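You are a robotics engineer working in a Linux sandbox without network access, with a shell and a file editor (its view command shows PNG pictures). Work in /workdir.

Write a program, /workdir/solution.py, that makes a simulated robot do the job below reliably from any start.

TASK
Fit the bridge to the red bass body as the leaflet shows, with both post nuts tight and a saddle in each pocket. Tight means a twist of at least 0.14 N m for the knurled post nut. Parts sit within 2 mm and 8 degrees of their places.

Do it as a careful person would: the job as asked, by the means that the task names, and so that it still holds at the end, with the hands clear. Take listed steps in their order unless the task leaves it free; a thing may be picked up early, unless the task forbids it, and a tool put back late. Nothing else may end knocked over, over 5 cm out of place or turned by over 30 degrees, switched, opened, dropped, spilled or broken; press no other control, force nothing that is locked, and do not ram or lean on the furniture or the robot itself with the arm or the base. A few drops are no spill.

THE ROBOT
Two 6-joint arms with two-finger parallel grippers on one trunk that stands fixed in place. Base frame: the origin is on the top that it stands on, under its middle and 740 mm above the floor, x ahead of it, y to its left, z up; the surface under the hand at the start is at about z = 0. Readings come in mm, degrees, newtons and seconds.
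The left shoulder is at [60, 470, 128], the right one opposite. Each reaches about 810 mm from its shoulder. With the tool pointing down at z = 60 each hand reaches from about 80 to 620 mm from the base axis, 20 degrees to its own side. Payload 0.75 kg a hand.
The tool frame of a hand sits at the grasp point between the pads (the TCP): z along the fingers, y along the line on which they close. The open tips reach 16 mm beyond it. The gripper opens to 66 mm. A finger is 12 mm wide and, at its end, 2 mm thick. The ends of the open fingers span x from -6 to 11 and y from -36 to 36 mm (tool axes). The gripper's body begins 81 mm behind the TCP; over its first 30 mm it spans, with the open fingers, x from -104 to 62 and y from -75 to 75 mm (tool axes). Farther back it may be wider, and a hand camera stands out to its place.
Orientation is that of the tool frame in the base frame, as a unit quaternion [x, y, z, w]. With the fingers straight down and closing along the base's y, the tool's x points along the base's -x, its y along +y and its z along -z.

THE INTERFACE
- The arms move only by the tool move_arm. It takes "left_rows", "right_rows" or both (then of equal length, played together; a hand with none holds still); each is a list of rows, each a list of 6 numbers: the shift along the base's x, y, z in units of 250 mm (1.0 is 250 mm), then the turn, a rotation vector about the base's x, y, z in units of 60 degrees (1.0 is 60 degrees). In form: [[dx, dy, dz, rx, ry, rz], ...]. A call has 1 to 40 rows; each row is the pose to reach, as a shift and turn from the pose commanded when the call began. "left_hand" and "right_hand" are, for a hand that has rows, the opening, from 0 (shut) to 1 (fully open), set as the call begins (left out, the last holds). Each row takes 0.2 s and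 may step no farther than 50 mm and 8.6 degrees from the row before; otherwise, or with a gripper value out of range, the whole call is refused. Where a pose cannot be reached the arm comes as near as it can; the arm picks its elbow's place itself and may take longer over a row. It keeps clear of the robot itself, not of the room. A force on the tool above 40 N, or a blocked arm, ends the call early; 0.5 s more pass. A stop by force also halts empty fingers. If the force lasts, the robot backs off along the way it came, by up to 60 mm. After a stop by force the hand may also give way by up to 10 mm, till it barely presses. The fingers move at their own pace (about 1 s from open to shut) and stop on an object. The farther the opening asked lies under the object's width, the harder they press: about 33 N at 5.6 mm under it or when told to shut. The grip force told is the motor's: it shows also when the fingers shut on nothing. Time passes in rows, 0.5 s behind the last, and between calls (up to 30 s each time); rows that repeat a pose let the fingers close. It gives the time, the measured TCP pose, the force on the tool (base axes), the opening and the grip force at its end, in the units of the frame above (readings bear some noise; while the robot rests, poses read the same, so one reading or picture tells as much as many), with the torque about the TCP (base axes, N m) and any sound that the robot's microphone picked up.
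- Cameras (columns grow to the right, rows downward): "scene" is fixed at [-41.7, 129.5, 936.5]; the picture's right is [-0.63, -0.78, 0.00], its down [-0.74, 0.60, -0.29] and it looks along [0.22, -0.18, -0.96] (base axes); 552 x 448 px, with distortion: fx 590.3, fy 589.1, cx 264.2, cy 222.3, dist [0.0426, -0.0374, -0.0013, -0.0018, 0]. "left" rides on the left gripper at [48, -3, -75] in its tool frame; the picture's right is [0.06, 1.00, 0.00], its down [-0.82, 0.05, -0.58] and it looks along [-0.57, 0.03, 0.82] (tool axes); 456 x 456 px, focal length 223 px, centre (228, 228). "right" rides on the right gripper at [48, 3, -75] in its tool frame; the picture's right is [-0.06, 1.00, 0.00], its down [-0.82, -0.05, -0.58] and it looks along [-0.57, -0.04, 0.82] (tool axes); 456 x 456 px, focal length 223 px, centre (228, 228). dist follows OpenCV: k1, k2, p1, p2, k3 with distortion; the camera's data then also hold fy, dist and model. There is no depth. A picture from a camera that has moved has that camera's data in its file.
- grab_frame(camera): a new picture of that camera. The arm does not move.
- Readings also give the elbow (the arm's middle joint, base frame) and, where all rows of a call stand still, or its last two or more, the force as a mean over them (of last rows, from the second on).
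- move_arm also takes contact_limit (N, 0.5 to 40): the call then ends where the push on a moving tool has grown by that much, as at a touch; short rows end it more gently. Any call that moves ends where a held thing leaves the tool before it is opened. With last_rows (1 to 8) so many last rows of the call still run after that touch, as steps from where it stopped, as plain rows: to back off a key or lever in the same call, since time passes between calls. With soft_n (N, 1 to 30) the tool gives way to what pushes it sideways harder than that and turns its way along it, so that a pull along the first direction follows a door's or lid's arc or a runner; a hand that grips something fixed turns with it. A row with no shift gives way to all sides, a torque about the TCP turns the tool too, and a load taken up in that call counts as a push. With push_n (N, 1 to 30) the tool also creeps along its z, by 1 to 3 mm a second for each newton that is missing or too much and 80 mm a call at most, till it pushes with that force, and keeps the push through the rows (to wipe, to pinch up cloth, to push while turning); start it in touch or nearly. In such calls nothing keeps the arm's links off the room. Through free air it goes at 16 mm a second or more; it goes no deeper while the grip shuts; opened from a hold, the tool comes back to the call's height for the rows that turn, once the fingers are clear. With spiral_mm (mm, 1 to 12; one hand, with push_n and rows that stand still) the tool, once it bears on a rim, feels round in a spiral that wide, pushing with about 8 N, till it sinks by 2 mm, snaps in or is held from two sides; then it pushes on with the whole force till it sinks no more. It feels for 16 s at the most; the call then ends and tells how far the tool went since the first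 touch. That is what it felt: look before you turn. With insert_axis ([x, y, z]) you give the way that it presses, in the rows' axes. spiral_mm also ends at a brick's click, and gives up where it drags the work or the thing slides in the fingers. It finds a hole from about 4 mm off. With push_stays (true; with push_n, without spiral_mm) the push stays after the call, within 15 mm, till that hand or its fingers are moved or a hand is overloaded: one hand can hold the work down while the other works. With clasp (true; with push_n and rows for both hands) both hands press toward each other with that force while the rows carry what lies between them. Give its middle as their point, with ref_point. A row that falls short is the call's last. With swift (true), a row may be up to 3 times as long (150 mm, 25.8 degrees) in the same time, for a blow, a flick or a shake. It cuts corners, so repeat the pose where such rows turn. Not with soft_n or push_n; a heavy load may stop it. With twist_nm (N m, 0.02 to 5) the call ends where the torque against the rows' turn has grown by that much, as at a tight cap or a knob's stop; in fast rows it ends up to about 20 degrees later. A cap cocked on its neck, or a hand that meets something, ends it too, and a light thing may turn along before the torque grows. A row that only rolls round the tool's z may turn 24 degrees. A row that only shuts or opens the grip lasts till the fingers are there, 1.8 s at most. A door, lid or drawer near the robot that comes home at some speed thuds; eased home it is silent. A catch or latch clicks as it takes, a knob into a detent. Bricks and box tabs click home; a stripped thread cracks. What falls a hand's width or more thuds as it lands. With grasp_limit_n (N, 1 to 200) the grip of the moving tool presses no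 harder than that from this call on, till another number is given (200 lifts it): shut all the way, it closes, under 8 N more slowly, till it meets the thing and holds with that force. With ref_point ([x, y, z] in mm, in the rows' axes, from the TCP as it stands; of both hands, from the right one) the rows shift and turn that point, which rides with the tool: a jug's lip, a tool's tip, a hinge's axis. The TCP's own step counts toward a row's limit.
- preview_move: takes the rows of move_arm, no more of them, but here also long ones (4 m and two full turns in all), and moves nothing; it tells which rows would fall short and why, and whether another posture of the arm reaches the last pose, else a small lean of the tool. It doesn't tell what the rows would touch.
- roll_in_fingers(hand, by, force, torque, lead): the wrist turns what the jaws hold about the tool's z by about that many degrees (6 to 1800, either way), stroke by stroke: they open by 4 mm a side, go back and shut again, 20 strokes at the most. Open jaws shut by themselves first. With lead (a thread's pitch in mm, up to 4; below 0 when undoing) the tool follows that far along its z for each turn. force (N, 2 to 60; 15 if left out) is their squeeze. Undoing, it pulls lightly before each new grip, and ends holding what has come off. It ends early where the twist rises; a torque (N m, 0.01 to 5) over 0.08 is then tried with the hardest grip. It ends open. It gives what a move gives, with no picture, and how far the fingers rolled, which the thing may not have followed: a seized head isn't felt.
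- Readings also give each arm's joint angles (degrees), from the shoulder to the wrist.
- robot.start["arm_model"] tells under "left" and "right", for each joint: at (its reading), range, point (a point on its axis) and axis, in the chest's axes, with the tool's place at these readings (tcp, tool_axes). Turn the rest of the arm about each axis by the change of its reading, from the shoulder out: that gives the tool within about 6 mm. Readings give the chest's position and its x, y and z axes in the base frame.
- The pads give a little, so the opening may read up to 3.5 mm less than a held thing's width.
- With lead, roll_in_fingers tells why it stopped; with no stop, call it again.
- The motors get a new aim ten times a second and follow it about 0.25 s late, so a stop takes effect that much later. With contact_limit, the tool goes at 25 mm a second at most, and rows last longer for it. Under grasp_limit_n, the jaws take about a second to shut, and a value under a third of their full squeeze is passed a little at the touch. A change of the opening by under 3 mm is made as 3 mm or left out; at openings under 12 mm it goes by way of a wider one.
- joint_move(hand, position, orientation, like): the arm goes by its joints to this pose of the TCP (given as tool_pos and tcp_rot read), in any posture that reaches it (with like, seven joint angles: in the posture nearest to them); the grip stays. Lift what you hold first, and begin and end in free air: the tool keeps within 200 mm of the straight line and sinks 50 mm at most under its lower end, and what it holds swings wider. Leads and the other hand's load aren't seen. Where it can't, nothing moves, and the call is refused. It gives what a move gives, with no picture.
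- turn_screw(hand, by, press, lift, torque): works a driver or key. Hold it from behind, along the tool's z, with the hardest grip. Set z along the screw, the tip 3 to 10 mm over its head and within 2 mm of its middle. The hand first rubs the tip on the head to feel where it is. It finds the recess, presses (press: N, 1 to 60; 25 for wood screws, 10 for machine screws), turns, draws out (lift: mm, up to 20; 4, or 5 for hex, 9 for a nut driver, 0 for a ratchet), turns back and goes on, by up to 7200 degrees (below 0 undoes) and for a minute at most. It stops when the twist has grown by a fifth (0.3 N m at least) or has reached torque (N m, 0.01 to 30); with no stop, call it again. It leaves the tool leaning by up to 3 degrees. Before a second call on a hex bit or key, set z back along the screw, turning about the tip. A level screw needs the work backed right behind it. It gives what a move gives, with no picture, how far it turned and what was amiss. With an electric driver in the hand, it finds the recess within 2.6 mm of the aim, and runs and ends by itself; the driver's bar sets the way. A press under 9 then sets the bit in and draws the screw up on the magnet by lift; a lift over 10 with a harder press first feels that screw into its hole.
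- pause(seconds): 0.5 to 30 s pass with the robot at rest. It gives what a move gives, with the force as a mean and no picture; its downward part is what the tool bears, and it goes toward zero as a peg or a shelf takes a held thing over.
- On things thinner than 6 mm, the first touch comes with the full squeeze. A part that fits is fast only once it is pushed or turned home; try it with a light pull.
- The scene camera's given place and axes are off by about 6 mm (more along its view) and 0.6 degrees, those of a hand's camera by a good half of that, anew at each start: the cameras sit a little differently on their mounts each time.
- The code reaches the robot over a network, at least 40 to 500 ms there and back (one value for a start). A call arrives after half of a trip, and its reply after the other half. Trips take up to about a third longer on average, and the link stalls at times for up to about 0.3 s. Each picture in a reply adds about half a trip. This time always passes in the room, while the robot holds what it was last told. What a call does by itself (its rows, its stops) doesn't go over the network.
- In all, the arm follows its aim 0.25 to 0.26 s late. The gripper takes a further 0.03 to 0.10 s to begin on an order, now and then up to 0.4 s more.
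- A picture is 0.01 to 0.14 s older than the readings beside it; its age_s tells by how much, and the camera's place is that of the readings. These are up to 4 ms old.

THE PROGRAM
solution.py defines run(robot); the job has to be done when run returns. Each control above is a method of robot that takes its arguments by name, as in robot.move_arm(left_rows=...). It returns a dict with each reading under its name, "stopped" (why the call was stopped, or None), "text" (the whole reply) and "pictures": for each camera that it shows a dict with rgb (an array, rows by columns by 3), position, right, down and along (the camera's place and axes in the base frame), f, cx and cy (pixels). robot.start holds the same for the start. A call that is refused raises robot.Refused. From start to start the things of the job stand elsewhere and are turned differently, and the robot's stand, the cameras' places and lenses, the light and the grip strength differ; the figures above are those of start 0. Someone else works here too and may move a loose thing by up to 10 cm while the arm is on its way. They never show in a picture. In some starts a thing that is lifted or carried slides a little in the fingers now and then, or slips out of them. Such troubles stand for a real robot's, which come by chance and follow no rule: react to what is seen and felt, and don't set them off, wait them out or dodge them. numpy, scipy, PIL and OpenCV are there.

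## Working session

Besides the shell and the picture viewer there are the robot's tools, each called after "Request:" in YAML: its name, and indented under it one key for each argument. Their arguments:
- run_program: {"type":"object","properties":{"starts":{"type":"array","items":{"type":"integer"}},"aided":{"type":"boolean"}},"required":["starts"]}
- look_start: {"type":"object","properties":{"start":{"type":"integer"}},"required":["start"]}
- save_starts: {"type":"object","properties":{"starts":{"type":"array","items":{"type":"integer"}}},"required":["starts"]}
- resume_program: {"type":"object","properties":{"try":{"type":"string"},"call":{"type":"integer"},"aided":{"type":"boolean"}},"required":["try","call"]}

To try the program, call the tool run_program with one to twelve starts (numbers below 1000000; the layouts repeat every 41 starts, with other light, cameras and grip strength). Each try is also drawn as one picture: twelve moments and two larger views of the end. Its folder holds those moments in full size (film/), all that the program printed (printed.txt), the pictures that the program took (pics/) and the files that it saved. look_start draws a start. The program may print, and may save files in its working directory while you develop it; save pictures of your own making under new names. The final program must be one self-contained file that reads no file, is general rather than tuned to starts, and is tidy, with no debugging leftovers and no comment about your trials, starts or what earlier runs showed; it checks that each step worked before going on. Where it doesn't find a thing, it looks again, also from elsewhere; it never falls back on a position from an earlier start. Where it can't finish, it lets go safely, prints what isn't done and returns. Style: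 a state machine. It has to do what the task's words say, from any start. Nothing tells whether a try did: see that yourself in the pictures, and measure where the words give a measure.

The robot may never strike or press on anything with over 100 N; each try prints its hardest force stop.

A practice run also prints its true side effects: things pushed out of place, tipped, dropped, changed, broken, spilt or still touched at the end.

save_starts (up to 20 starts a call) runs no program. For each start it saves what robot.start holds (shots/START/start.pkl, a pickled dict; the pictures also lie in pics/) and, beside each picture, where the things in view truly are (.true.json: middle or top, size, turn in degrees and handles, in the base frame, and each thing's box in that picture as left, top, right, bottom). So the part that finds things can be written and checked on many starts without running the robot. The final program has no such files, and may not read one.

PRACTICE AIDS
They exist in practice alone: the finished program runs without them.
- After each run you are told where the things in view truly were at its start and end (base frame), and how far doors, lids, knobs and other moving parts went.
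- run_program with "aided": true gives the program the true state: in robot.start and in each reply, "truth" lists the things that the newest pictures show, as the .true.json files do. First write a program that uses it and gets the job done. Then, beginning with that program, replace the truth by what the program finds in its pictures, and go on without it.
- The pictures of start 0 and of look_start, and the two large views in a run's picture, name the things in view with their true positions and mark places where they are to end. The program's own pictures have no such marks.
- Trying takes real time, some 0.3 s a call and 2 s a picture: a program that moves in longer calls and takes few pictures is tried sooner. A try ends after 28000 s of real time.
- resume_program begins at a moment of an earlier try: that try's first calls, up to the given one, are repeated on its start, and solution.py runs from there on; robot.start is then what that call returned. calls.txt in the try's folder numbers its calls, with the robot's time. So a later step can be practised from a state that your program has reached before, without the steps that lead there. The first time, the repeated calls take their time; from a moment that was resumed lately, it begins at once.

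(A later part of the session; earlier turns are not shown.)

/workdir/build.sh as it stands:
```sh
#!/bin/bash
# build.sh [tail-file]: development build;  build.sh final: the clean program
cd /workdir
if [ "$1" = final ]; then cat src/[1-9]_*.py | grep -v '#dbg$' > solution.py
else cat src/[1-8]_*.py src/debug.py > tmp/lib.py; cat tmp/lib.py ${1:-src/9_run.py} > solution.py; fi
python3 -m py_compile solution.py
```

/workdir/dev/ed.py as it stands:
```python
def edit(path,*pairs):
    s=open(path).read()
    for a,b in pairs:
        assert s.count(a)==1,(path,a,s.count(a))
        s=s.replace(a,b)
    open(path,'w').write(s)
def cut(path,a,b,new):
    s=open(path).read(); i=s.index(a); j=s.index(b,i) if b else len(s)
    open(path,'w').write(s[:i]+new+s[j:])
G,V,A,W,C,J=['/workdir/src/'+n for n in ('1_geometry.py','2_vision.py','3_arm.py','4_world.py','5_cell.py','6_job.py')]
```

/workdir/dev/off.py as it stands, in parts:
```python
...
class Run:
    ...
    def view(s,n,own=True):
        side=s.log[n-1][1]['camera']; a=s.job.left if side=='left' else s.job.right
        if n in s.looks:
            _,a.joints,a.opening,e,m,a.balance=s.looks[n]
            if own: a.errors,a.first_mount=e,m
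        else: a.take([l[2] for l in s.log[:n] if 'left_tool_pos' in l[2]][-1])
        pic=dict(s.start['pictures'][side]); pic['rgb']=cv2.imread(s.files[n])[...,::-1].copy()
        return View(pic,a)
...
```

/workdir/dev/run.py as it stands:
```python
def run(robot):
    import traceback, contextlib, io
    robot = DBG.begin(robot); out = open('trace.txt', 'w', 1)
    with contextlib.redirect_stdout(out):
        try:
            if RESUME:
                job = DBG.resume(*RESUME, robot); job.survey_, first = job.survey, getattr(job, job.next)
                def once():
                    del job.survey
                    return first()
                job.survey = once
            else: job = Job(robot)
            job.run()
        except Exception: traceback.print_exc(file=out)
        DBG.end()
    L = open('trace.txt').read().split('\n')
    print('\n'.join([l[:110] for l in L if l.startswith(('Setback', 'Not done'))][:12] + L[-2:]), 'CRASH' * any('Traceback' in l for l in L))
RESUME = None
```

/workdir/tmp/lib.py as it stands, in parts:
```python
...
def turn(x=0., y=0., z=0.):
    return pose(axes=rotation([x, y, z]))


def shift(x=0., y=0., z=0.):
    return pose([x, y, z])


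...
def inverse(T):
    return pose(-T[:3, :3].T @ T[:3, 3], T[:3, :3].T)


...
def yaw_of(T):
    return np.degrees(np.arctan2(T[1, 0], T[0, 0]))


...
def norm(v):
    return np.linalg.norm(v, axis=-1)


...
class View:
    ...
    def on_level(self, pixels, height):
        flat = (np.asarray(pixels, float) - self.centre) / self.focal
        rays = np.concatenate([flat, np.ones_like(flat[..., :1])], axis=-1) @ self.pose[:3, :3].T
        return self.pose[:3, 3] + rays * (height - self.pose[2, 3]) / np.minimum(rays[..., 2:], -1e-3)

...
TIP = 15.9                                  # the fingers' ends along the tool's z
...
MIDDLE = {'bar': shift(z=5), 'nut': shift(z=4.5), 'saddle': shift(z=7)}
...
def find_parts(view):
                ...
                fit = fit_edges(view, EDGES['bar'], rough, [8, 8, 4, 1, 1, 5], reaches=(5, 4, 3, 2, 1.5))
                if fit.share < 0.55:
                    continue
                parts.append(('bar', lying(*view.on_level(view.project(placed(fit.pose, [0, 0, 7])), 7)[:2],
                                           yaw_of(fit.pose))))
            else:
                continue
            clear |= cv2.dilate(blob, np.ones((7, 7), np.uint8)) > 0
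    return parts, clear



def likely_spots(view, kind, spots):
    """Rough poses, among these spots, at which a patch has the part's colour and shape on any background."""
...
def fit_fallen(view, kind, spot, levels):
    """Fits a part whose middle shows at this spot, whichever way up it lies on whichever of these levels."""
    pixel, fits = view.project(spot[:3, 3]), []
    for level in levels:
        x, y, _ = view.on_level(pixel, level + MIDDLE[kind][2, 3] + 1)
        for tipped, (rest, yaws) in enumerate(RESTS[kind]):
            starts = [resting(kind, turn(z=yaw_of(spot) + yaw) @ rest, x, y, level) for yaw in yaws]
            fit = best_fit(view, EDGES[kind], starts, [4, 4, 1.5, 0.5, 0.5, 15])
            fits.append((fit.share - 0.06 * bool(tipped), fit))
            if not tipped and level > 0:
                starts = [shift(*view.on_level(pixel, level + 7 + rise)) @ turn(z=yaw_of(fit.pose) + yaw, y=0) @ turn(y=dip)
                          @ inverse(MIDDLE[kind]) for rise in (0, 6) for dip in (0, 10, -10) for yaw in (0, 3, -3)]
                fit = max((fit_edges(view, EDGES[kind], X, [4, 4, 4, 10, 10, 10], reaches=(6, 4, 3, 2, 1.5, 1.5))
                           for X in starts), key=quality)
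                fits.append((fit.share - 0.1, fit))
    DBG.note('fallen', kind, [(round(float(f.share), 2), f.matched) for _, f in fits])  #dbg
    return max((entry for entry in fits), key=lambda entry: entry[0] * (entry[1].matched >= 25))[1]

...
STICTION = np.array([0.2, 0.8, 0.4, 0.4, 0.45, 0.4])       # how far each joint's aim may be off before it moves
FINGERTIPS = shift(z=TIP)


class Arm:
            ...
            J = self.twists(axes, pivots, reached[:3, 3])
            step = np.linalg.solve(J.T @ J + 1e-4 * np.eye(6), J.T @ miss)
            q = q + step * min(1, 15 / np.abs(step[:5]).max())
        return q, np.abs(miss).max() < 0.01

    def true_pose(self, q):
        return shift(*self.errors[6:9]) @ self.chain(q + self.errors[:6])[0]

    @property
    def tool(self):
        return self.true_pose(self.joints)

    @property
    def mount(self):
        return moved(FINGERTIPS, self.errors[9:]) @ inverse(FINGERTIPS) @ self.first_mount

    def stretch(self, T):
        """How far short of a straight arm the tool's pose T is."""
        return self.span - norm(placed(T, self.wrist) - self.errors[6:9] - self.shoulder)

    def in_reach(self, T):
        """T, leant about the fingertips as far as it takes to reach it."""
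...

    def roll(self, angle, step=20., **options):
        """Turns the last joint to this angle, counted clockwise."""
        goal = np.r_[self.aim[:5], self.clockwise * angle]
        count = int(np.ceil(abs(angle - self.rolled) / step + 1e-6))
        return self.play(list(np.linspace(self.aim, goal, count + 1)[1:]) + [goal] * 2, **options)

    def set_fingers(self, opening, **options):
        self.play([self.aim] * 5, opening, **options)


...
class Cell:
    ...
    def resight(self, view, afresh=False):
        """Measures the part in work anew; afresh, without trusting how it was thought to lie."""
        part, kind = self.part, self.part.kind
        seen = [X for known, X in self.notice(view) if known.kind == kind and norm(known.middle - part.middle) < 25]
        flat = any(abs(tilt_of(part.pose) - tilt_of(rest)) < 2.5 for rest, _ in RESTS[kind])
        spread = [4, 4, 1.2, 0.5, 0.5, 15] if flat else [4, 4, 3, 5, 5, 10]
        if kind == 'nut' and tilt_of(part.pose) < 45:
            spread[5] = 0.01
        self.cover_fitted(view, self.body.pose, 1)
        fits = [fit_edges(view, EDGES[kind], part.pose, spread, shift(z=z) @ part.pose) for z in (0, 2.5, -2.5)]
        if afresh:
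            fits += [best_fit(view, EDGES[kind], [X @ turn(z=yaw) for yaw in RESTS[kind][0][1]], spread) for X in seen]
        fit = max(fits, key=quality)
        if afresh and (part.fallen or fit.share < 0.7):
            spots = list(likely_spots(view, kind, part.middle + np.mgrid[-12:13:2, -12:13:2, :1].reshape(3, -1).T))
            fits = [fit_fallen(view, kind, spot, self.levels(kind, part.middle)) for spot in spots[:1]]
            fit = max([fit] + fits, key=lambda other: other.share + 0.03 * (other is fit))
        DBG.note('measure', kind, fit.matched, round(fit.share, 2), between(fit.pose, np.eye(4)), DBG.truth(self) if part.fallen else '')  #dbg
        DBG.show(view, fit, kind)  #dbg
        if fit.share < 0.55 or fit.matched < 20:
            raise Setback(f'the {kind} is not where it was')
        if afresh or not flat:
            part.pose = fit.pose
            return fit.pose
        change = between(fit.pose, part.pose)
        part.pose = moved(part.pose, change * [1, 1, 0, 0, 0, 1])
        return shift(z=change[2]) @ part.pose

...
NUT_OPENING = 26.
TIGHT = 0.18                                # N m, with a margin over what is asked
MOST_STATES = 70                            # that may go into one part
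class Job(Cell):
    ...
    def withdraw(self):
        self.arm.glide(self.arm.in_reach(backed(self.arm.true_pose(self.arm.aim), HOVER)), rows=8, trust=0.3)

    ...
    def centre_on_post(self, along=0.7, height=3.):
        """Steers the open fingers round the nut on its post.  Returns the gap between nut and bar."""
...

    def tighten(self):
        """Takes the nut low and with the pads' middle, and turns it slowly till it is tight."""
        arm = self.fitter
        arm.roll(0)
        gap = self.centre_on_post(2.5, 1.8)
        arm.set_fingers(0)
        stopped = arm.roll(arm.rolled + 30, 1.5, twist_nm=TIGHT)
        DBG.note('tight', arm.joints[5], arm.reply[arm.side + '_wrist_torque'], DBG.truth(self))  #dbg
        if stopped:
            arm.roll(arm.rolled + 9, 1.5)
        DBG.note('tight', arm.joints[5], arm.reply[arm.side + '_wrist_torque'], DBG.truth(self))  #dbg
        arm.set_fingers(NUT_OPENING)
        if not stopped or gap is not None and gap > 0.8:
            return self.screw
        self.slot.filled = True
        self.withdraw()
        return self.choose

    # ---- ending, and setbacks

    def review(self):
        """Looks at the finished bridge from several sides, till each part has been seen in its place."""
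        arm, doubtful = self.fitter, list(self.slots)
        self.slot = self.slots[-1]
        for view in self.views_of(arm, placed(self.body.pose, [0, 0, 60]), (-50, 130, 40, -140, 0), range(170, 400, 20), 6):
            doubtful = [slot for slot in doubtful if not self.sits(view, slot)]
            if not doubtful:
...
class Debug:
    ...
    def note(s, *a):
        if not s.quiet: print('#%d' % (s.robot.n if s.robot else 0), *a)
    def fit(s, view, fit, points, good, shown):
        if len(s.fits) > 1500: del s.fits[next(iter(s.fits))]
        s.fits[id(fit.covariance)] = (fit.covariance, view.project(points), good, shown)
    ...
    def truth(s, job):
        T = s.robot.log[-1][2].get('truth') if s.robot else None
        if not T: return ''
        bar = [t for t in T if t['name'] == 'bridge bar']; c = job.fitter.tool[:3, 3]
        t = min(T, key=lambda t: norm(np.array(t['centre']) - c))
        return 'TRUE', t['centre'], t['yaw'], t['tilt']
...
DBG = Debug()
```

```bash
cd /workdir && cat > tmp/tq.py <<'EOF'
exec(open('/workdir/dev/off.py').read())
for d in ('024_start0','024_start9','024_start34'):
    r=Run(d); print(d)
    for i,(name,k,o) in enumerate(r.log):
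        if name!='move_arm': continue
        side='left' if 'left_rows' in k else 'right'
        rows=np.array(k[side+'_rows'])
        prev=[l[2] for l in r.log[:i] if side+'_tool_pos' in l[2]]
        if not prev: continue
        prev=prev[-1]
        if o[side+'_width']<19 and o[side+'_width']>15 and (abs(rows[-1,5])>0.02 or 'twist_nm' in k or side+'_hand' in k):
            tr=[t for t in o.get('truth',[]) if 'nut' in t['name']]
            p=np.array(o[side+'_tool_pos']); t=min(tr,key=lambda t:norm(np.array(t['centre'])-p)) if tr else None
            print(i+1,len(rows),k.get('twist_nm'),'j6 %.1f -> %.1f'%(prev[side+'_joint angles'][6],o[side+'_joint angles'][6]),'cmd %.1f'%(rows[-1,5]*60),'tq',o[side+'_wrist_torque'],'w',o[side+'_width'],o[side+'_gripper_force'],o['stopped'], (t['centre'][2],t['yaw']) if t else '')
EOF
python3 tmp/tq.py
```

```text
024_start0
86 5 None j6 58.4 -> 58.7 cmd 0.0 tq [-0.26, -0.06, 0.09] w 16.6 32.5 None (5.0, 168.0)
106 5 None j6 69.2 -> 69.2 cmd 0.0 tq [-0.05, 0.08, 0.0] w 16.6 33.0 None (5.0, 167.0)
109 40 None j6 69.3 -> -168.5 cmd -141.1 tq [-0.15, 0.21, -0.02] w 16.6 33.2 None (89.0, 26.0)
116 36 None j6 -168.0 -> 167.6 cmd 23.9 tq [-0.11, 0.3, 0.01] w 16.7 33.0 None (67.0, 70.0)
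123 5 None j6 -167.4 -> -167.4 cmd 0.0 tq [0.01, 0.08, -0.02] w 16.8 33.2 None (67.0, 70.0)
124 19 0.1 j6 -167.4 -> 167.9 cmd 24.5 tq [0.15, 0.14, 0.0] w 16.8 32.8 None (66.0, 96.0)
130 5 None j6 -167.8 -> -167.8 cmd 0.0 tq [-0.04, 0.05, 0.01] w 16.8 33.2 None (66.0, 96.0)
131 19 0.1 j6 -167.8 -> 167.5 cmd 24.1 tq [0.14, -0.13, 0.04] w 16.8 33.0 None (65.0, 121.0)
137 5 None j6 -168.3 -> -168.3 cmd -0.0 tq [0.15, -0.08, -0.01] w 16.6 33.2 None (65.0, 121.0)
138 19 0.1 j6 -168.3 -> 167.6 cmd 23.9 tq [-0.04, 0.24, 0.05] w 16.6 32.7 None (64.0, 145.0)
142 5 None j6 -167.8 -> -167.8 cmd 0.0 tq [-0.09, 0.02, -0.06] w 16.6 33.3 None (64.0, 145.0)
143 19 0.1 j6 -167.8 -> 167.4 cmd 24.0 tq [-0.28, -0.05, 0.02] w 16.6 33.5 None (63.0, 170.0)
147 5 None j6 -167.9 -> -167.9 cmd 0.0 tq [0.0, 0.03, -0.02] w 16.6 33.0 None (63.0, 171.0)
148 36 0.1 j6 -167.9 -> 167.7 cmd 24.0 tq [-0.15, 0.28, 0.05] w 16.6 32.9 None (62.0, -164.0)
152 5 None j6 -168.1 -> -168.1 cmd 0.0 tq [-0.03, 0.11, -0.04] w 16.6 32.7 None (62.0, -164.0)
153 36 0.1 j6 -168.1 -> -9.2 cmd 24.0 tq [-0.22, 0.04, -0.13] w 16.4 33.4 stopped in row 18 (right hand): the torque grew by the amount asked; the commanded pose is now the measured one (62.0, 45.0)
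159 5 None j6 -2.1 -> -2.2 cmd 0.0 tq [0.29, -0.08, 0.02] w 16.6 33.1 None (62.0, 45.0)
160 23 0.18 j6 -2.2 -> 8.1 cmd -30.0 tq [0.36, -0.1, -0.01] w 16.6 33.5 stopped in row 9 (right hand): the torque grew by the amount asked; the commanded pose is now the measured one (62.0, 36.0)
161 9 None j6 8.1 -> 15.8 cmd -9.0 tq [0.28, -0.02, 0.15] w 16.8 32.9 None (62.0, 35.0)
171 5 None j6 46.0 -> 46.1 cmd 0.0 tq [0.15, 0.27, 0.0] w 16.7 33.0 None (5.0, -127.0)
188 5 None j6 69.2 -> 69.2 cmd 0.0 tq [-0.06, 0.07, -0.02] w 16.6 33.0 None (5.0, -128.0)
191 40 None j6 69.3 -> -168.5 cmd -129.8 tq [-0.11, 0.1, -0.01] w 16.6 32.9 None (90.0, 102.0)
199 36 None j6 -168.2 -> 168.2 cmd 24.0 tq [0.25, -0.22, 0.08] w 16.6 33.2 None (67.0, 124.0)
206 5 None j6 -167.9 -> -168.0 cmd -0.0 tq [0.05, -0.13, -0.01] w 16.6 33.3 None (67.0, 124.0)
207 19 0.1 j6 -168.0 -> 167.8 cmd 24.1 tq [0.28, -0.22, 0.08] w 16.6 32.8 None (66.0, 149.0)
217 5 None j6 -167.3 -> -167.3 cmd -0.0 tq [-0.29, 0.03, 0.0] w 16.6 33.1 None (66.0, 152.0)
218 19 0.1 j6 -167.3 -> 168.1 cmd 24.7 tq [0.27, -0.23, 0.05] w 16.6 32.9 None (65.0, 179.0)
224 5 None j6 -167.6 -> -167.6 cmd -0.0 tq [0.29, 0.07, -0.02] w 16.6 33.1 None (65.0, -176.0)
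225 19 0.1 j6 -167.6 -> 168.0 cmd 24.3 tq [0.24, -0.19, 0.08] w 16.6 32.7 None (64.0, -150.0)
231 5 None j6 -167.2 -> -167.3 cmd 0.0 tq [-0.24, 0.05, -0.02] w 16.6 33.1 None (64.0, -149.0)
232 19 0.1 j6 -167.3 -> 167.9 cmd 24.7 tq [0.26, -0.2, 0.08] w 16.6 32.7 None (63.0, -121.0)
240 5 None j6 -168.3 -> -168.3 cmd 0.0 tq [-0.22, 0.04, 0.03] w 16.6 33.3 None (63.0, -115.0)
241 19 0.1 j6 -168.3 -> 168.2 cmd 23.7 tq [0.18, -0.18, 0.05] w 16.6 32.5 None (62.0, -91.0)
247 5 None j6 -168.0 -> -168.1 cmd -0.0 tq [-0.29, 0.03, 0.0] w 16.6 32.7 None (62.0, -88.0)
248 36 0.1 j6 -168.1 -> 53.8 cmd 24.0 tq [0.1, -0.15, -0.26] w 16.4 33.4 stopped in row 24 (right hand): the torque grew by the amount asked; the commanded pose is now the measured one (62.0, 53.0)
254 5 None j6 -4.8 -> -4.9 cmd -0.0 tq [0.3, 0.02, -0.07] w 16.6 33.3 None (62.0, 53.0)
255 23 0.18 j6 -4.9 -> -3.9 cmd -30.0 tq [0.0, -0.17, -0.1] w 16.6 33.5 stopped in row 4 (right hand): the torque grew by the amount asked; the commanded pose is now the measured one (62.0, 53.0)
256 9 None j6 -3.9 -> 2.7 cmd -9.0 tq [0.25, -0.16, 0.28] w 16.7 33.0 None (62.0, 53.0)
024_start9
82 5 None j6 93.5 -> 93.6 cmd -0.0 tq [-0.12, -0.02, 0.03] w 16.5 32.7 None (5.0, 77.0)
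85 27 None j6 93.5 -> 168.1 cmd 85.2 tq [-0.18, -0.14, -0.04] w 16.5 32.6 None (98.0, 162.0)
91 36 None j6 168.2 -> -167.6 cmd 23.7 tq [0.11, 0.1, 0.03] w 16.5 33.0 None (67.0, -177.0)
105 5 None j6 167.3 -> 167.4 cmd 0.0 tq [0.18, 0.2, -0.01] w 16.5 32.9 None (67.0, -175.0)
106 19 0.1 j6 167.4 -> -167.6 cmd 24.6 tq [-0.1, -0.16, 0.03] w 16.5 32.6 None (66.0, -147.0)
116 5 None j6 167.5 -> 167.5 cmd 0.0 tq [0.28, 0.21, 0.04] w 16.5 32.6 None (66.0, -146.0)
117 19 0.1 j6 167.5 -> -167.8 cmd 24.5 tq [0.29, 0.22, 0.05] w 16.5 32.7 None (65.0, -117.0)
125 5 None j6 167.4 -> 167.4 cmd 0.0 tq [-0.18, -0.18, -0.03] w 16.5 33.0 None (65.0, -117.0)
126 19 0.1 j6 167.4 -> -167.6 cmd 24.4 tq [-0.23, 0.0, -0.03] w 16.5 33.4 None (64.0, -87.0)
134 5 None j6 167.9 -> 167.9 cmd -0.0 tq [-0.2, -0.16, -0.03] w 16.5 33.2 None (64.0, -87.0)
135 19 0.1 j6 167.9 -> -167.7 cmd 24.1 tq [0.28, 0.27, 0.01] w 16.5 33.1 None (63.0, -57.0)
145 5 None j6 168.0 -> 168.0 cmd -0.0 tq [-0.15, -0.16, -0.01] w 16.5 32.9 None (63.0, -57.0)
146 36 0.1 j6 168.0 -> -167.7 cmd 24.1 tq [0.05, 0.03, 0.02] w 16.5 32.7 None (62.0, -28.0)
158 5 None j6 167.5 -> 167.5 cmd 0.0 tq [-0.02, -0.08, 0.02] w 16.5 32.6 None (62.0, -28.0)
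159 36 0.1 j6 167.5 -> -147.1 cmd 24.5 tq [0.2, 0.24, -0.18] w 16.5 33.2 stopped in row 34 (left hand): the torque grew by the amount asked; the commanded pose is now the measured one (62.0, 22.0)
171 5 None j6 3.6 -> 3.6 cmd 0.0 tq [0.25, 0.17, 0.02] w 16.5 32.5 None (62.0, 22.0)
172 23 0.18 j6 3.6 -> -2.5 cmd -29.9 tq [-0.18, 0.03, -0.03] w 16.5 32.8 stopped in row 6 (left hand): the torque grew by the amount asked; the commanded pose is now the measured one (62.0, 22.0)
173 9 None j6 -2.5 -> -9.9 cmd -9.0 tq [0.03, -0.08, 0.17] w 16.8 33.2 None (62.0, 22.0)
185 5 None j6 40.0 -> 40.0 cmd -0.0 tq [0.27, 0.07, -0.02] w 16.5 32.8 None (5.0, 158.0)
188 35 None j6 39.9 -> 167.2 cmd 136.3 tq [0.01, 0.09, -0.03] w 16.5 32.9 None (88.0, -66.0)
196 36 None j6 167.6 -> -168.0 cmd 24.2 tq [-0.09, 0.06, 0.04] w 16.5 33.1 None (67.0, -36.0)
207 5 None j6 168.2 -> 168.2 cmd -0.0 tq [-0.25, 0.05, -0.05] w 16.5 33.4 None (67.0, -35.0)
208 19 0.1 j6 168.2 -> -167.8 cmd 23.7 tq [-0.3, -0.06, 0.05] w 16.5 33.0 None (66.0, -6.0)
218 5 None j6 167.8 -> 167.8 cmd 0.0 tq [0.11, -0.11, -0.05] w 16.5 33.1 None (66.0, 8.0)
219 19 0.1 j6 167.8 -> 115.7 cmd 24.3 tq [-0.18, -0.09, 0.01] w 16.5 33.0 stopped in row 4 (left hand): the torque grew by the amount asked; the commanded pose is now the measured one (66.0, -45.0)
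227 5 None j6 0.5 -> 0.5 cmd 0.0 tq [-0.19, -0.21, -0.01] w 16.5 32.9 None (66.0, -45.0)
228 23 0.18 j6 0.5 -> -28.8 cmd -30.0 tq [0.01, 0.11, 0.08] w 16.5 33.0 None (66.0, -75.0)
238 5 None j6 168.9 -> 168.9 cmd -0.0 tq [-0.21, -0.09, 0.03] w 16.8 32.9 None (66.0, -72.0)
239 19 0.1 j6 168.9 -> -167.5 cmd 23.2 tq [0.28, 0.2, 0.1] w 16.8 33.3 None (65.0, -47.0)
243 5 None j6 168.0 -> 168.0 cmd 0.0 tq [-0.28, -0.1, -0.01] w 16.8 33.3 None (65.0, -47.0)
244 19 0.1 j6 168.0 -> -167.5 cmd 24.0 tq [0.28, 0.29, 0.08] w 16.8 33.2 None (64.0, -23.0)
250 5 None j6 167.8 -> 167.9 cmd -0.0 tq [-0.06, 0.03, 0.05] w 16.8 33.0 None (64.0, -23.0)
251 19 0.1 j6 167.9 -> -167.4 cmd 24.3 tq [0.25, 0.14, 0.07] w 16.5 33.2 None (63.0, 0.0)
257 5 None j6 168.5 -> 168.5 cmd -0.0 tq [-0.25, -0.24, -0.02] w 16.5 33.1 None (63.0, 0.0)
258 19 0.1 j6 168.5 -> -167.7 cmd 23.7 tq [0.29, 0.04, 0.0] w 16.5 32.9 None (62.0, 25.0)
264 5 None j6 167.5 -> 167.5 cmd 0.0 tq [-0.32, -0.02, -0.02] w 16.5 33.4 None (62.0, 26.0)
265 36 0.1 j6 167.5 -> 37.7 cmd 24.6 tq [-0.02, 0.04, -0.19] w 16.5 33.1 stopped in row 15 (left hand): the torque grew by the amount asked; the commanded pose is now the measured one (62.0, -100.0)
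271 5 None j6 2.2 -> 2.2 cmd 0.0 tq [0.31, -0.02, 0.0] w 16.5 33.1 None (62.0, -100.0)
272 23 0.18 j6 2.2 -> -27.0 cmd -30.0 tq [-0.28, -0.12, 0.16] w 16.5 33.2 None (62.0, -102.0)
282 5 None j6 170.7 -> 170.7 cmd -0.0 tq [0.26, 0.02, 0.03] w 16.8 33.1 None (62.0, -102.0)
283 36 0.1 j6 170.7 -> 167.4 cmd 21.6 tq [-0.12, 0.14, -0.14] w 16.5 33.2 stopped in row 2 (left hand): the torque grew by the amount asked; the commanded pose is now the measured one (62.0, -94.0)
295 5 None j6 2.0 -> 2.0 cmd 0.0 tq [-0.19, -0.29, 0.0] w 16.8 33.0 None (62.0, -94.0)
296 23 0.18 j6 2.0 -> -24.9 cmd -30.0 tq [0.18, 0.26, -0.03] w 16.5 33.1 stopped in row 21 (left hand): the torque grew by the amount asked; the commanded pose is now the measured one (62.0, -100.0)
297 9 None j6 -24.9 -> -32.0 cmd -9.0 tq [0.19, 0.23, 0.26] w 16.5 33.1 None (62.0, -103.0)
024_start34
64 5 None j6 52.7 -> 53.0 cmd 0.0 tq [0.03, 0.09, -0.03] w 16.6 25.5 None (5.0, -138.0)
67 17 None j6 54.8 -> 32.3 cmd 30.5 tq [-0.26, 0.08, 0.12] w 16.6 25.8 None (32.0, -108.0)
81 5 None j6 47.4 -> 47.3 cmd 0.0 tq [-0.04, 0.12, -0.03] w 16.6 26.2 None (5.0, -106.0)
84 40 None j6 47.4 -> -167.8 cmd 170.0 tq [-0.09, 0.26, 0.0] w 16.6 25.7 None (88.0, 64.0)
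92 36 None j6 -167.7 -> 168.1 cmd 24.0 tq [0.05, -0.25, 0.0] w 16.6 26.4 None (67.0, 87.0)
99 5 None j6 -167.2 -> -167.1 cmd -0.0 tq [-0.05, 0.13, -0.02] w 16.6 26.1 None (67.0, 89.0)
100 19 0.1 j6 -167.1 -> 168.1 cmd 24.5 tq [-0.11, 0.38, 0.04] w 16.6 25.9 None (66.0, 116.0)
106 5 None j6 -167.9 -> -167.9 cmd -0.0 tq [0.11, -0.09, 0.05] w 16.6 26.3 None (66.0, 116.0)
107 19 0.1 j6 -167.9 -> 167.8 cmd 24.0 tq [-0.14, 0.33, 0.07] w 16.6 25.8 None (65.0, 141.0)
113 5 None j6 -168.0 -> -168.0 cmd -0.0 tq [0.2, -0.23, -0.04] w 17.0 26.2 None (65.0, 141.0)
114 19 0.1 j6 -168.0 -> 167.3 cmd 24.0 tq [0.0, -0.21, 0.05] w 17.0 26.3 None (64.0, 166.0)
118 5 None j6 -167.8 -> -167.8 cmd 0.0 tq [-0.17, 0.27, 0.0] w 17.0 25.9 None (64.0, 166.0)
119 19 0.1 j6 -167.8 -> 167.9 cmd 24.0 tq [-0.03, 0.24, 0.01] w 17.0 26.1 None (63.0, -170.0)
123 5 None j6 -167.8 -> -167.9 cmd 0.0 tq [-0.1, 0.16, -0.01] w 16.6 26.3 None (63.0, -169.0)
124 36 0.1 j6 -167.9 -> 167.6 cmd 24.0 tq [-0.09, 0.28, 0.04] w 16.6 26.3 None (62.0, -145.0)
128 5 None j6 -167.8 -> -167.8 cmd 0.0 tq [-0.07, 0.13, -0.03] w 16.6 26.1 None (62.0, -145.0)
129 36 0.1 j6 -167.8 -> -8.2 cmd 24.0 tq [0.17, -0.28, -0.1] w 16.6 26.3 stopped in row 18 (right hand): the torque grew by the amount asked; the commanded pose is now the measured one (62.0, 56.0)
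137 5 None j6 -2.0 -> -2.1 cmd 0.0 tq [-0.01, 0.13, -0.02] w 16.6 25.9 None (62.0, 57.0)
138 23 0.18 j6 -2.1 -> 27.0 cmd -30.0 tq [0.21, -0.21, 0.0] w 16.6 26.0 stopped in row 22 (right hand): the torque grew by the amount asked; the commanded pose is now the measured one (62.0, 56.0)
139 9 None j6 27.0 -> 35.0 cmd -9.0 tq [0.32, -0.2, 0.09] w 17.0 26.0 None (62.0, 56.0)
233 5 None j6 13.0 -> 13.0 cmd 0.0 tq [0.11, -0.01, 0.02] w 17.0 26.2 None (5.0, 147.0)
256 5 None j6 47.9 -> 47.9 cmd 0.0 tq [-0.11, 0.09, -0.05] w 16.6 26.0 None (5.0, 139.0)
259 40 None j6 47.6 -> -168.0 cmd -153.0 tq [0.14, -0.11, 0.02] w 16.6 26.0 None (89.0, -14.0)
268 36 None j6 -168.0 -> 168.2 cmd 24.2 tq [0.09, -0.33, 0.01] w 16.6 26.1 None (67.0, 7.0)
275 5 None j6 -168.0 -> -168.2 cmd 0.0 tq [0.08, -0.26, 0.0] w 16.6 26.1 None (67.0, 7.0)
276 19 0.1 j6 -168.2 -> 167.9 cmd 23.9 tq [0.2, -0.28, 0.04] w 16.6 26.3 None (66.0, 35.0)
280 5 None j6 -168.2 -> -168.4 cmd 0.0 tq [0.19, -0.07, -0.02] w 16.6 26.4 None (66.0, 36.0)
281 19 0.1 j6 -168.4 -> 168.0 cmd 23.9 tq [0.08, -0.26, 0.04] w 16.6 25.6 None (65.0, 64.0)
287 5 None j6 -167.8 -> -168.0 cmd -0.0 tq [-0.13, 0.05, 0.02] w 16.6 25.9 None (65.0, 64.0)
288 19 0.1 j6 -168.0 -> 168.3 cmd 24.2 tq [0.17, -0.3, 0.05] w 16.6 26.0 None (64.0, 91.0)
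294 5 None j6 -167.9 -> -167.9 cmd -0.0 tq [0.04, 0.1, -0.02] w 17.0 25.9 None (64.0, 91.0)
295 19 0.1 j6 -167.9 -> 168.1 cmd 24.2 tq [0.2, -0.32, 0.03] w 17.0 25.6 None (63.0, 116.0)
301 5 None j6 -167.6 -> -167.4 cmd -0.0 tq [-0.15, 0.22, 0.01] w 17.0 26.3 None (63.0, 117.0)
302 36 0.1 j6 -167.4 -> 168.1 cmd 24.4 tq [0.24, -0.18, 0.02] w 17.0 26.1 None (62.0, 141.0)
310 5 None j6 -167.8 -> -167.6 cmd -0.0 tq [0.18, 0.04, 0.0] w 16.6 26.3 None (62.0, 141.0)
311 36 0.1 j6 -167.6 -> -0.9 cmd 24.2 tq [0.06, -0.26, -0.1] w 17.0 25.5 stopped in row 19 (right hand): the torque grew by the amount asked; the commanded pose is now the measured one (62.0, -23.0)
317 5 None j6 -0.7 -> -1.2 cmd 0.0 tq [0.15, -0.3, -0.02] w 16.6 26.2 None (62.0, -23.0)
318 23 0.18 j6 -1.2 -> 24.0 cmd -30.0 tq [0.01, 0.1, -0.11] w 16.6 25.7 stopped in row 19 (right hand): the torque grew by the amount asked; the commanded pose is now the measured one (62.0, -24.0)
319 9 None j6 24.0 -> 31.6 cmd -9.0 tq [0.16, 0.06, 0.14] w 17.0 26.6 None (62.0, -24.0)
```

```bash
cd /workdir && cat > tmp/e.py <<'EOF'
exec(open('dev/ed.py').read())
cut(J,"    def tighten(self):","    # ---- ending, and setbacks",'''    def tighten(self):
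        """Takes the nut low and with the pads' middle, and turns it in small steps, measuring the twist."""
        arm, twists = self.fitter, [0]
        arm.roll(0)
        gap = self.centre_on_post(2.5, 1.8)
        arm.roll(arm.rolled + 3)
        free = arm.twist
        arm.set_fingers(0)
        while len(twists) < 22 and twists[-1] < 1.5 * TIGHT + 9 and sum(twist > TIGHT / 2 for twist in twists) < 14:
            arm.roll(arm.rolled + 3, 1.5)
            twists.append(arm.twist - free)
            DBG.note('tight', round(twists[-1], 2), round(free, 2), arm.reply[arm.side + '_wrist_torque'][2], arm.opening, DBG.truth(self))  #dbg
        arm.set_fingers(NUT_OPENING)
        if max(twists) < 1.15 * TIGHT or gap is not None and gap > 0.8:
            return self.screw
        self.slot.filled = True
        self.withdraw()
        return self.choose

''')
edit(J,("TIGHT = 0.18                                # N m, with a margin over what is asked","TIGHT = 0.14                                # N m"))
edit(A,('''    def roll(self, angle''','''    @property
    def twist(self):
        """The clockwise twist that the last joint exerts, from how far it trails its aim."""
        return WRIST_STIFFNESS * (self.rolled - self.clockwise * self.joints[5])

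    def roll(self, angle'''),
("FINGERTIPS = shift(z=TIP)\n","WRIST_STIFFNESS = 0.125                                    # N m for each degree\nFINGERTIPS = shift(z=TIP)\n"))
edit(V,("""                starts = [shift(*view.on_level(pixel, level + 7 + rise)) @ turn(z=yaw_of(fit.pose) + yaw, y=0) @ turn(y=dip)
                          @ inverse(MIDDLE[kind]) for rise in (0, 6) for dip in (0, 10, -10) for yaw in (0, 3, -3)]
""","""                starts = [shift(*view.on_level(pixel, level + rise)) @ turn(z=yaw_of(fit.pose) + yaw) @ turn(y=dip)
                          @ inverse(MIDDLE[kind]) for rise in (7, 13) for dip in (0, 10, -10) for yaw in (0, 3, -3)]
"""),("max((entry for entry in fits), key","max(fits, key"),("    return parts, clear\n\n\n\n","    return parts, clear\n\n\n"))
EOF
python3 tmp/e.py && ./build.sh dev/run.py
```

```text
(no output)
```

Request:
run_program:
  starts: [17,34,23,4,7,28]
  aided: true

```text
start 17: the program ran to its end; ended at 1448 s after 457 calls; force stops 1, the hardest at 40 N; side effects: none; picture: runs/025_start17/film.png
truly, at the start (base frame, mm): bridge bar middle [547.0, -23.0, 5.0], turned 78.0 degrees; brass saddle middle [150.0, -238.0, 8.0], turned 88.0 degrees; brass saddle middle [101.0, -130.0, 8.0], turned -69.0 degrees; brass saddle middle [353.0, -131.0, 8.0], turned -121.0 degrees; brass saddle middle [213.0, -56.0, 8.0], turned -116.0 degrees; knurled post nut middle [105.0, -269.0, 5.0], turned 173.0 degrees; knurled post nut middle [423.0, -128.0, 5.0], turned -46.0 degrees; red bass body middle [333.0, -424.0, 32.0], turned -90.0 degrees; alnico bar middle [308.0, 435.0, 18.0], turned -90.0 degrees; bridge leaflet middle [592.0, -280.0, 133.0], turned -90.0 degrees; pickup leaflet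 middle [592.0, 250.0, 133.0], turned -90.0 degrees
truly, at the end (base frame, mm): bridge bar middle [325.0, -286.0, 52.0], turned 92.0 degrees; brass saddle middle [334.0, -287.0, 60.0], turned 91.0 degrees; brass saddle middle [296.0, -284.0, 60.0], turned -88.0 degrees; brass saddle middle [354.0, -288.0, 60.0], turned -88.0 degrees; brass saddle middle [316.0, -286.0, 60.0], turned -88.0 degrees; knurled post nut middle [275.0, -288.0, 62.0], turned -88.0 degrees; knurled post nut middle [375.0, -284.0, 62.0], turned 139.0 degrees; red bass body middle [329.0, -420.0, 32.0], turned -88.0 degrees; bridge leaflet middle [592.0, -280.0, 133.0], turned -90.0 degrees; pickup leaflet middle [592.0, 250.0, 133.0], turned -90.0 degrees; pole piece middle [251.0, 111.0, 19.0], turned 90.0 degrees; pole piece middle [215.0, 111.0, 19.0], turned 90.0 degrees; pole piece middle [251.0, 77.0, 19.0], turned 90.0 degrees; pole piece middle [215.0, 77.0, 19.0], turned 90.0 degrees; wound coil middle [318.0, 60.0, 6.0], turned -88.0 degrees; wound coil middle [378.0, 60.0, 6.0], turned -93.0 degrees
Setback: the right arm: stopped in row 5 (right hand): the force on the tool passed its limit at 40 N (the rea
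Setback: the nut is not where it was
calls 457 real s 1298 cpu 107

start 34: the program ran to its end; ended at 1645 s after 509 calls; force stops 0; side effects: none; picture: runs/025_start34/film.png
truly, at the start (base frame, mm): bridge bar middle [403.0, -39.0, 5.0], turned -108.0 degrees; brass saddle middle [519.0, -48.0, 8.0], turned 20.0 degrees; brass saddle middle [185.0, -235.0, 8.0], turned -2.0 degrees; brass saddle middle [113.0, -63.0, 8.0], turned -165.0 degrees; brass saddle middle [345.0, 38.0, 8.0], turned 112.0 degrees; knurled post nut middle [589.0, 45.0, 5.0], turned 147.0 degrees; knurled post nut middle [80.0, -155.0, 5.0], turned -139.0 degrees; alnico bar middle [358.0, 485.0, 18.0], turned -90.0 degrees; red bass body middle [383.0, -374.0, 32.0], turned -90.0 degrees; brass base plate middle [283.0, 485.0, 26.0], turned -90.0 degrees; pickup leaflet middle [642.0, 300.0, 133.0], turned -90.0 degrees; bridge leaflet middle [642.0, -230.0, 133.0], turned -90.0 degrees; pole piece middle [301.0, 161.0, 19.0], turned 90.0 degrees; pole piece middle [265.0, 161.0, 19.0], turned 90.0 degrees
truly, at the end (base frame, mm): bridge bar middle [370.0, -242.0, 52.0], turned -88.0 degrees; brass saddle middle [360.0, -242.0, 60.0], turned -88.0 degrees; brass saddle middle [398.0, -244.0, 60.0], turned -88.0 degrees; brass saddle middle [379.0, -243.0, 60.0], turned -88.0 degrees; brass saddle middle [341.0, -241.0, 60.0], turned 92.0 degrees; knurled post nut middle [320.0, -245.0, 61.0], turned -68.0 degrees; knurled post nut middle [420.0, -241.0, 62.0], turned 57.0 degrees; red bass body middle [375.0, -377.0, 32.0], turned -88.0 degrees; brass base plate middle [283.0, 485.0, 26.0], turned -90.0 degrees; alnico bar middle [358.0,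 485.0, 18.0], turned -90.0 degrees; pole piece middle [301.0, 161.0, 19.0], turned 90.0 degrees; pole piece middle [265.0, 161.0, 19.0], turned 90.0 degrees; pole piece middle [301.0, 127.0, 19.0], turned 90.0 degrees; pickup leaflet middle [642.0, 300.0, 133.0], turned -90.0 degrees; bridge leaflet middle [642.0, -230.0, 133.0], turned -90.0 degrees; wound coil middle [368.0, 110.0, 6.0], turned -88.0 degrees
Setback: the fingers do not get round the saddle
calls 509 real s 1376 cpu 126

start 23: the program ran to its end; ended at 1769 s after 518 calls; force stops 0; side effects: none; picture: runs/025_start23/film.png
truly, at the start (base frame, mm): bridge bar middle [271.0, 72.0, 5.0], turned -59.0 degrees; brass saddle middle [24.0, 95.0, 8.0], turned -175.0 degrees; brass saddle middle [371.0, 88.0, 8.0], turned 116.0 degrees; brass saddle middle [74.0, 43.0, 8.0], turned 112.0 degrees; brass saddle middle [357.0, 151.0, 8.0], turned -154.0 degrees; knurled post nut middle [172.0, 39.0, 5.0], turned -12.0 degrees; knurled post nut middle [144.0, 146.0, 5.0], turned 169.0 degrees; wound coil middle [328.0, 260.0, 6.0], turned -93.0 degrees; wound coil middle [268.0, 260.0, 6.0], turned -88.0 degrees; bridge leaflet middle [551.0, -80.0, 133.0], turned -90.0 degrees; red bass body middle [283.0, -224.0, 32.0], turned -90.0 degrees; pole piece middle [201.0, 209.0, 19.0], turned 90.0 degrees; pole piece middle [201.0, 243.0, 19.0], turned 90.0 degrees; pole piece middle [201.0, 277.0, 19.0], turned 90.0 degrees; pole piece middle [201.0, 311.0, 19.0], turned 90.0 degrees; pole piece middle [165.0, 209.0, 19.0], turned 90.0 degrees
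truly, at the end (base frame, mm): bridge bar middle [276.0, -93.0, 52.0], turned -89.0 degrees; brass saddle middle [247.0, -91.0, 60.0], turned -89.0 degrees; brass saddle middle [285.0, -94.0, 60.0], turned 92.0 degrees; brass saddle middle [266.0, -93.0, 60.0], turned 91.0 degrees; brass saddle middle [304.0, -96.0, 60.0], turned -88.0 degrees; knurled post nut middle [326.0, -92.0, 62.0], turned 150.0 degrees; knurled post nut middle [226.0, -94.0, 62.0], turned -80.0 degrees; pole piece middle [201.0, 311.0, 19.0], turned 90.0 degrees; pickup leaflet middle [542.0, 450.0, 133.0], turned -90.0 degrees; wound coil middle [328.0, 260.0, 6.0], turned -93.0 degrees; pole piece middle [201.0, 277.0, 19.0], turned 90.0 degrees; wound coil middle [268.0, 260.0, 6.0], turned -88.0 degrees; pole piece middle [165.0, 311.0, 19.0], turned 90.0 degrees; pole piece middle [165.0, 277.0, 19.0], turned 90.0 degrees; pole piece middle [201.0, 243.0, 19.0], turned 90.0 degrees; red bass body middle [278.0, -227.0, 32.0], turned -89.0 degrees
Setback: the nut is not where it was
Setback: the saddle is not where it was
calls 518 real s 1407 cpu 163

start 4: the program ran to its end; ended at 1753 s after 518 calls; force stops 0; side effects: none; picture: runs/025_start4/film.png
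truly, at the start (base frame, mm): bridge bar middle [360.0, 64.0, 5.0], turned -91.0 degrees; brass saddle middle [386.0, 16.0, 8.0], turned 92.0 degrees; brass saddle middle [303.0, 107.0, 8.0], turned 45.0 degrees; brass saddle middle [121.0, 156.0, 8.0], turned 85.0 degrees; brass saddle middle [373.0, 160.0, 8.0], turned -76.0 degrees; knurled post nut middle [252.0, 131.0, 5.0], turned -58.0 degrees; knurled post nut middle [359.0, 114.0, 5.0], turned 101.0 degrees; wound coil middle [328.0, 260.0, 6.0], turned -93.0 degrees; wound coil middle [268.0, 260.0, 6.0], turned -88.0 degrees; bridge leaflet middle [545.0, -59.0, 133.0], turned -90.0 degrees; pole piece middle [201.0, 243.0, 19.0], turned 90.0 degrees; pole piece middle [201.0, 277.0, 19.0], turned 90.0 degrees; pole piece middle [201.0, 209.0, 19.0], turned 90.0 degrees; red bass body middle [283.0, -224.0, 32.0], turned -90.0 degrees; pole piece middle [201.0, 311.0, 19.0], turned 90.0 degrees; pole piece middle [165.0, 243.0, 19.0], turned 90.0 degrees
truly, at the end (base frame, mm): bridge bar middle [268.0, -96.0, 52.0], turned -87.0 degrees; brass saddle middle [239.0, -94.0, 60.0], turned 93.0 degrees; brass saddle middle [297.0, -98.0, 60.0], turned 93.0 degrees; brass saddle middle [276.0, -96.0, 62.0], turned 93.0 degrees; brass saddle middle [258.0, -95.0, 60.0], turned -88.0 degrees; knurled post nut middle [318.0, -93.0, 62.0], turned 51.0 degrees; knurled post nut middle [218.0, -98.0, 62.0], turned 61.0 degrees; pickup leaflet middle [542.0, 450.0, 133.0], turned -90.0 degrees; pole piece middle [201.0, 311.0, 19.0], turned 90.0 degrees; wound coil middle [328.0, 260.0, 6.0], turned -93.0 degrees; pole piece middle [201.0, 277.0, 19.0], turned 90.0 degrees; wound coil middle [268.0, 260.0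, 6.0], turned -88.0 degrees; pole piece middle [165.0, 311.0, 19.0], turned 90.0 degrees; pole piece middle [201.0, 243.0, 19.0], turned 90.0 degrees; pole piece middle [165.0, 277.0, 19.0], turned 90.0 degrees; red bass body middle [274.0, -230.0, 32.0], turned -87.0 degrees
Setback: the nut is not where it was
calls 518 real s 1437 cpu 150

start 7: the program ran to its end; ended at 2847 s after 805 calls; force stops 0; side effects: none; picture: runs/025_start7/film.png
truly, at the start (base frame, mm): bridge bar middle [412.0, 3.0, 5.0], turned -85.0 degrees; brass saddle middle [456.0, 77.0, 8.0], turned 131.0 degrees; brass saddle middle [221.0, -23.0, 8.0], turned 37.0 degrees; brass saddle middle [205.0, 32.0, 8.0], turned -37.0 degrees; brass saddle middle [557.0, 143.0, 8.0], turned 89.0 degrees; knurled post nut middle [87.0, -6.0, 5.0], turned 36.0 degrees; knurled post nut middle [303.0, -6.0, 5.0], turned -82.0 degrees; pole piece middle [301.0, 159.0, 19.0], turned 90.0 degrees; pole piece middle [301.0, 193.0, 19.0], turned 90.0 degrees; pole piece middle [265.0, 159.0, 19.0], turned 90.0 degrees; pole piece middle [265.0, 193.0, 19.0], turned 90.0 degrees; pole piece middle [301.0, 227.0, 19.0], turned 90.0 degrees; pole piece middle [265.0, 227.0, 19.0], turned 90.0 degrees; wound coil middle [368.0, 210.0, 6.0], turned -88.0 degrees; pole piece middle [301.0, 261.0, 19.0], turned 90.0 degrees; pole piece middle [265.0, 261.0, 19.0], turned 90.0 degrees
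truly, at the end (base frame, mm): bridge bar middle [370.0, -141.0, 52.0], turned -88.0 degrees; brass saddle middle [357.0, -8.0, 8.0], turned 158.0 degrees; brass saddle middle [399.0, -143.0, 60.0], turned 92.0 degrees; brass saddle middle [203.0, 61.0, 6.0], turned -180.0 degrees; brass saddle middle [380.0, -142.0, 60.0], turned 93.0 degrees; knurled post nut middle [320.0, -144.0, 62.0], turned -73.0 degrees; knurled post nut middle [420.0, -140.0, 62.0], turned 65.0 degrees; pole piece middle [301.0, 261.0, 19.0], turned 90.0 degrees; pole piece middle [265.0, 261.0, 19.0], turned 90.0 degrees; red bass body middle [375.0, -276.0, 32.0], turned -88.0 degrees; pole piece middle [301.0, 227.0, 19.0], turned 90.0 degrees; pole piece middle [265.0, 227.0, 19.0], turned 90.0 degrees; pole piece middle [301.0, 193.0, 19.0], turned 90.0 degrees; wound coil middle [368.0, 210.0, 6.0], turned -88.0 degrees; pole piece middle [265.0, 193.0, 19.0], turned 90.0 degrees; wound coil middle [428.0, 210.0, 6.0], turned -93.0 degrees
Setback: the saddle is not where it was
Setback: the saddle is not where it was
Setback: the saddle is not where it was
Setback: the saddle is not where it was
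Setback: the saddle is not where it was
Setback: the saddle is not where it was
Setback: the saddle is not where it was
Setback: the saddle is not where it was
Setback: the saddle does not stay put
Setback: the saddle is not where it was
Setback: the saddle is not where it was
Setback: the saddle is not where it was
calls 805 real s 2003 cpu 282

start 28: the program ran to its end; ended at 1935 s after 607 calls; force stops 0; side effects: none; picture: runs/025_start28/film.png
truly, at the start (base frame, mm): bridge bar middle [343.0, 199.0, 5.0], turned -83.0 degrees; brass saddle middle [229.0, 206.0, 8.0], turned -106.0 degrees; brass saddle middle [435.0, 198.0, 8.0], turned 16.0 degrees; brass saddle middle [457.0, 278.0, 8.0], turned 93.0 degrees; brass saddle middle [272.0, 127.0, 8.0], turned 40.0 degrees; knurled post nut middle [486.0, 228.0, 5.0], turned 31.0 degrees; pole piece middle [301.0, 343.0, 19.0], turned 90.0 degrees; pole piece middle [301.0, 309.0, 19.0], turned 90.0 degrees; pole piece middle [301.0, 377.0, 19.0], turned 90.0 degrees; wound coil middle [368.0, 360.0, 6.0], turned -88.0 degrees; pole piece middle [265.0, 343.0, 19.0], turned 90.0 degrees; pole piece middle [265.0, 309.0, 19.0], turned 90.0 degrees; wound coil middle [428.0, 360.0, 6.0], turned -93.0 degrees; pole piece middle [301.0, 411.0, 19.0], turned 90.0 degrees; pole piece middle [265.0, 377.0, 19.0], turned 90.0 degrees; red bass body middle [383.0, -124.0, 32.0], turned -90.0 degrees
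truly, at the end (base frame, mm): bridge bar middle [373.0, 18.0, 52.0], turned -88.0 degrees; brass saddle middle [382.0, 17.0, 60.0], turned -87.0 degrees; brass saddle middle [401.0, 16.0, 60.0], turned -89.0 degrees; brass saddle middle [363.0, 19.0, 60.0], turned 92.0 degrees; brass saddle middle [344.0, 20.0, 60.0], turned 93.0 degrees; knurled post nut middle [323.0, 16.0, 62.0], turned -19.0 degrees; knurled post nut middle [423.0, 20.0, 62.0], turned -99.0 degrees; pole piece middle [301.0, 411.0, 19.0], turned 90.0 degrees; pole piece middle [301.0, 377.0, 19.0], turned 90.0 degrees; pole piece middle [301.0, 343.0, 19.0], turned 90.0 degrees; pole piece middle [265.0, 411.0, 19.0], turned 90.0 degrees; pole piece middle [265.0, 377.0, 19.0], turned 90.0 degrees; pole piece middle [265.0, 343.0, 19.0], turned 90.0 degrees; pole piece middle [301.0, 309.0, 19.0], turned 90.0 degrees; wound coil middle [368.0, 360.0, 6.0], turned -88.0 degrees; pole piece middle [265.0, 309.0, 19.0], turned 90.0 degrees
Setback: the body is not in sight
Setback: the body is not where it was
Setback: the saddle is not where it was
calls 607 real s 1700 cpu 179
```

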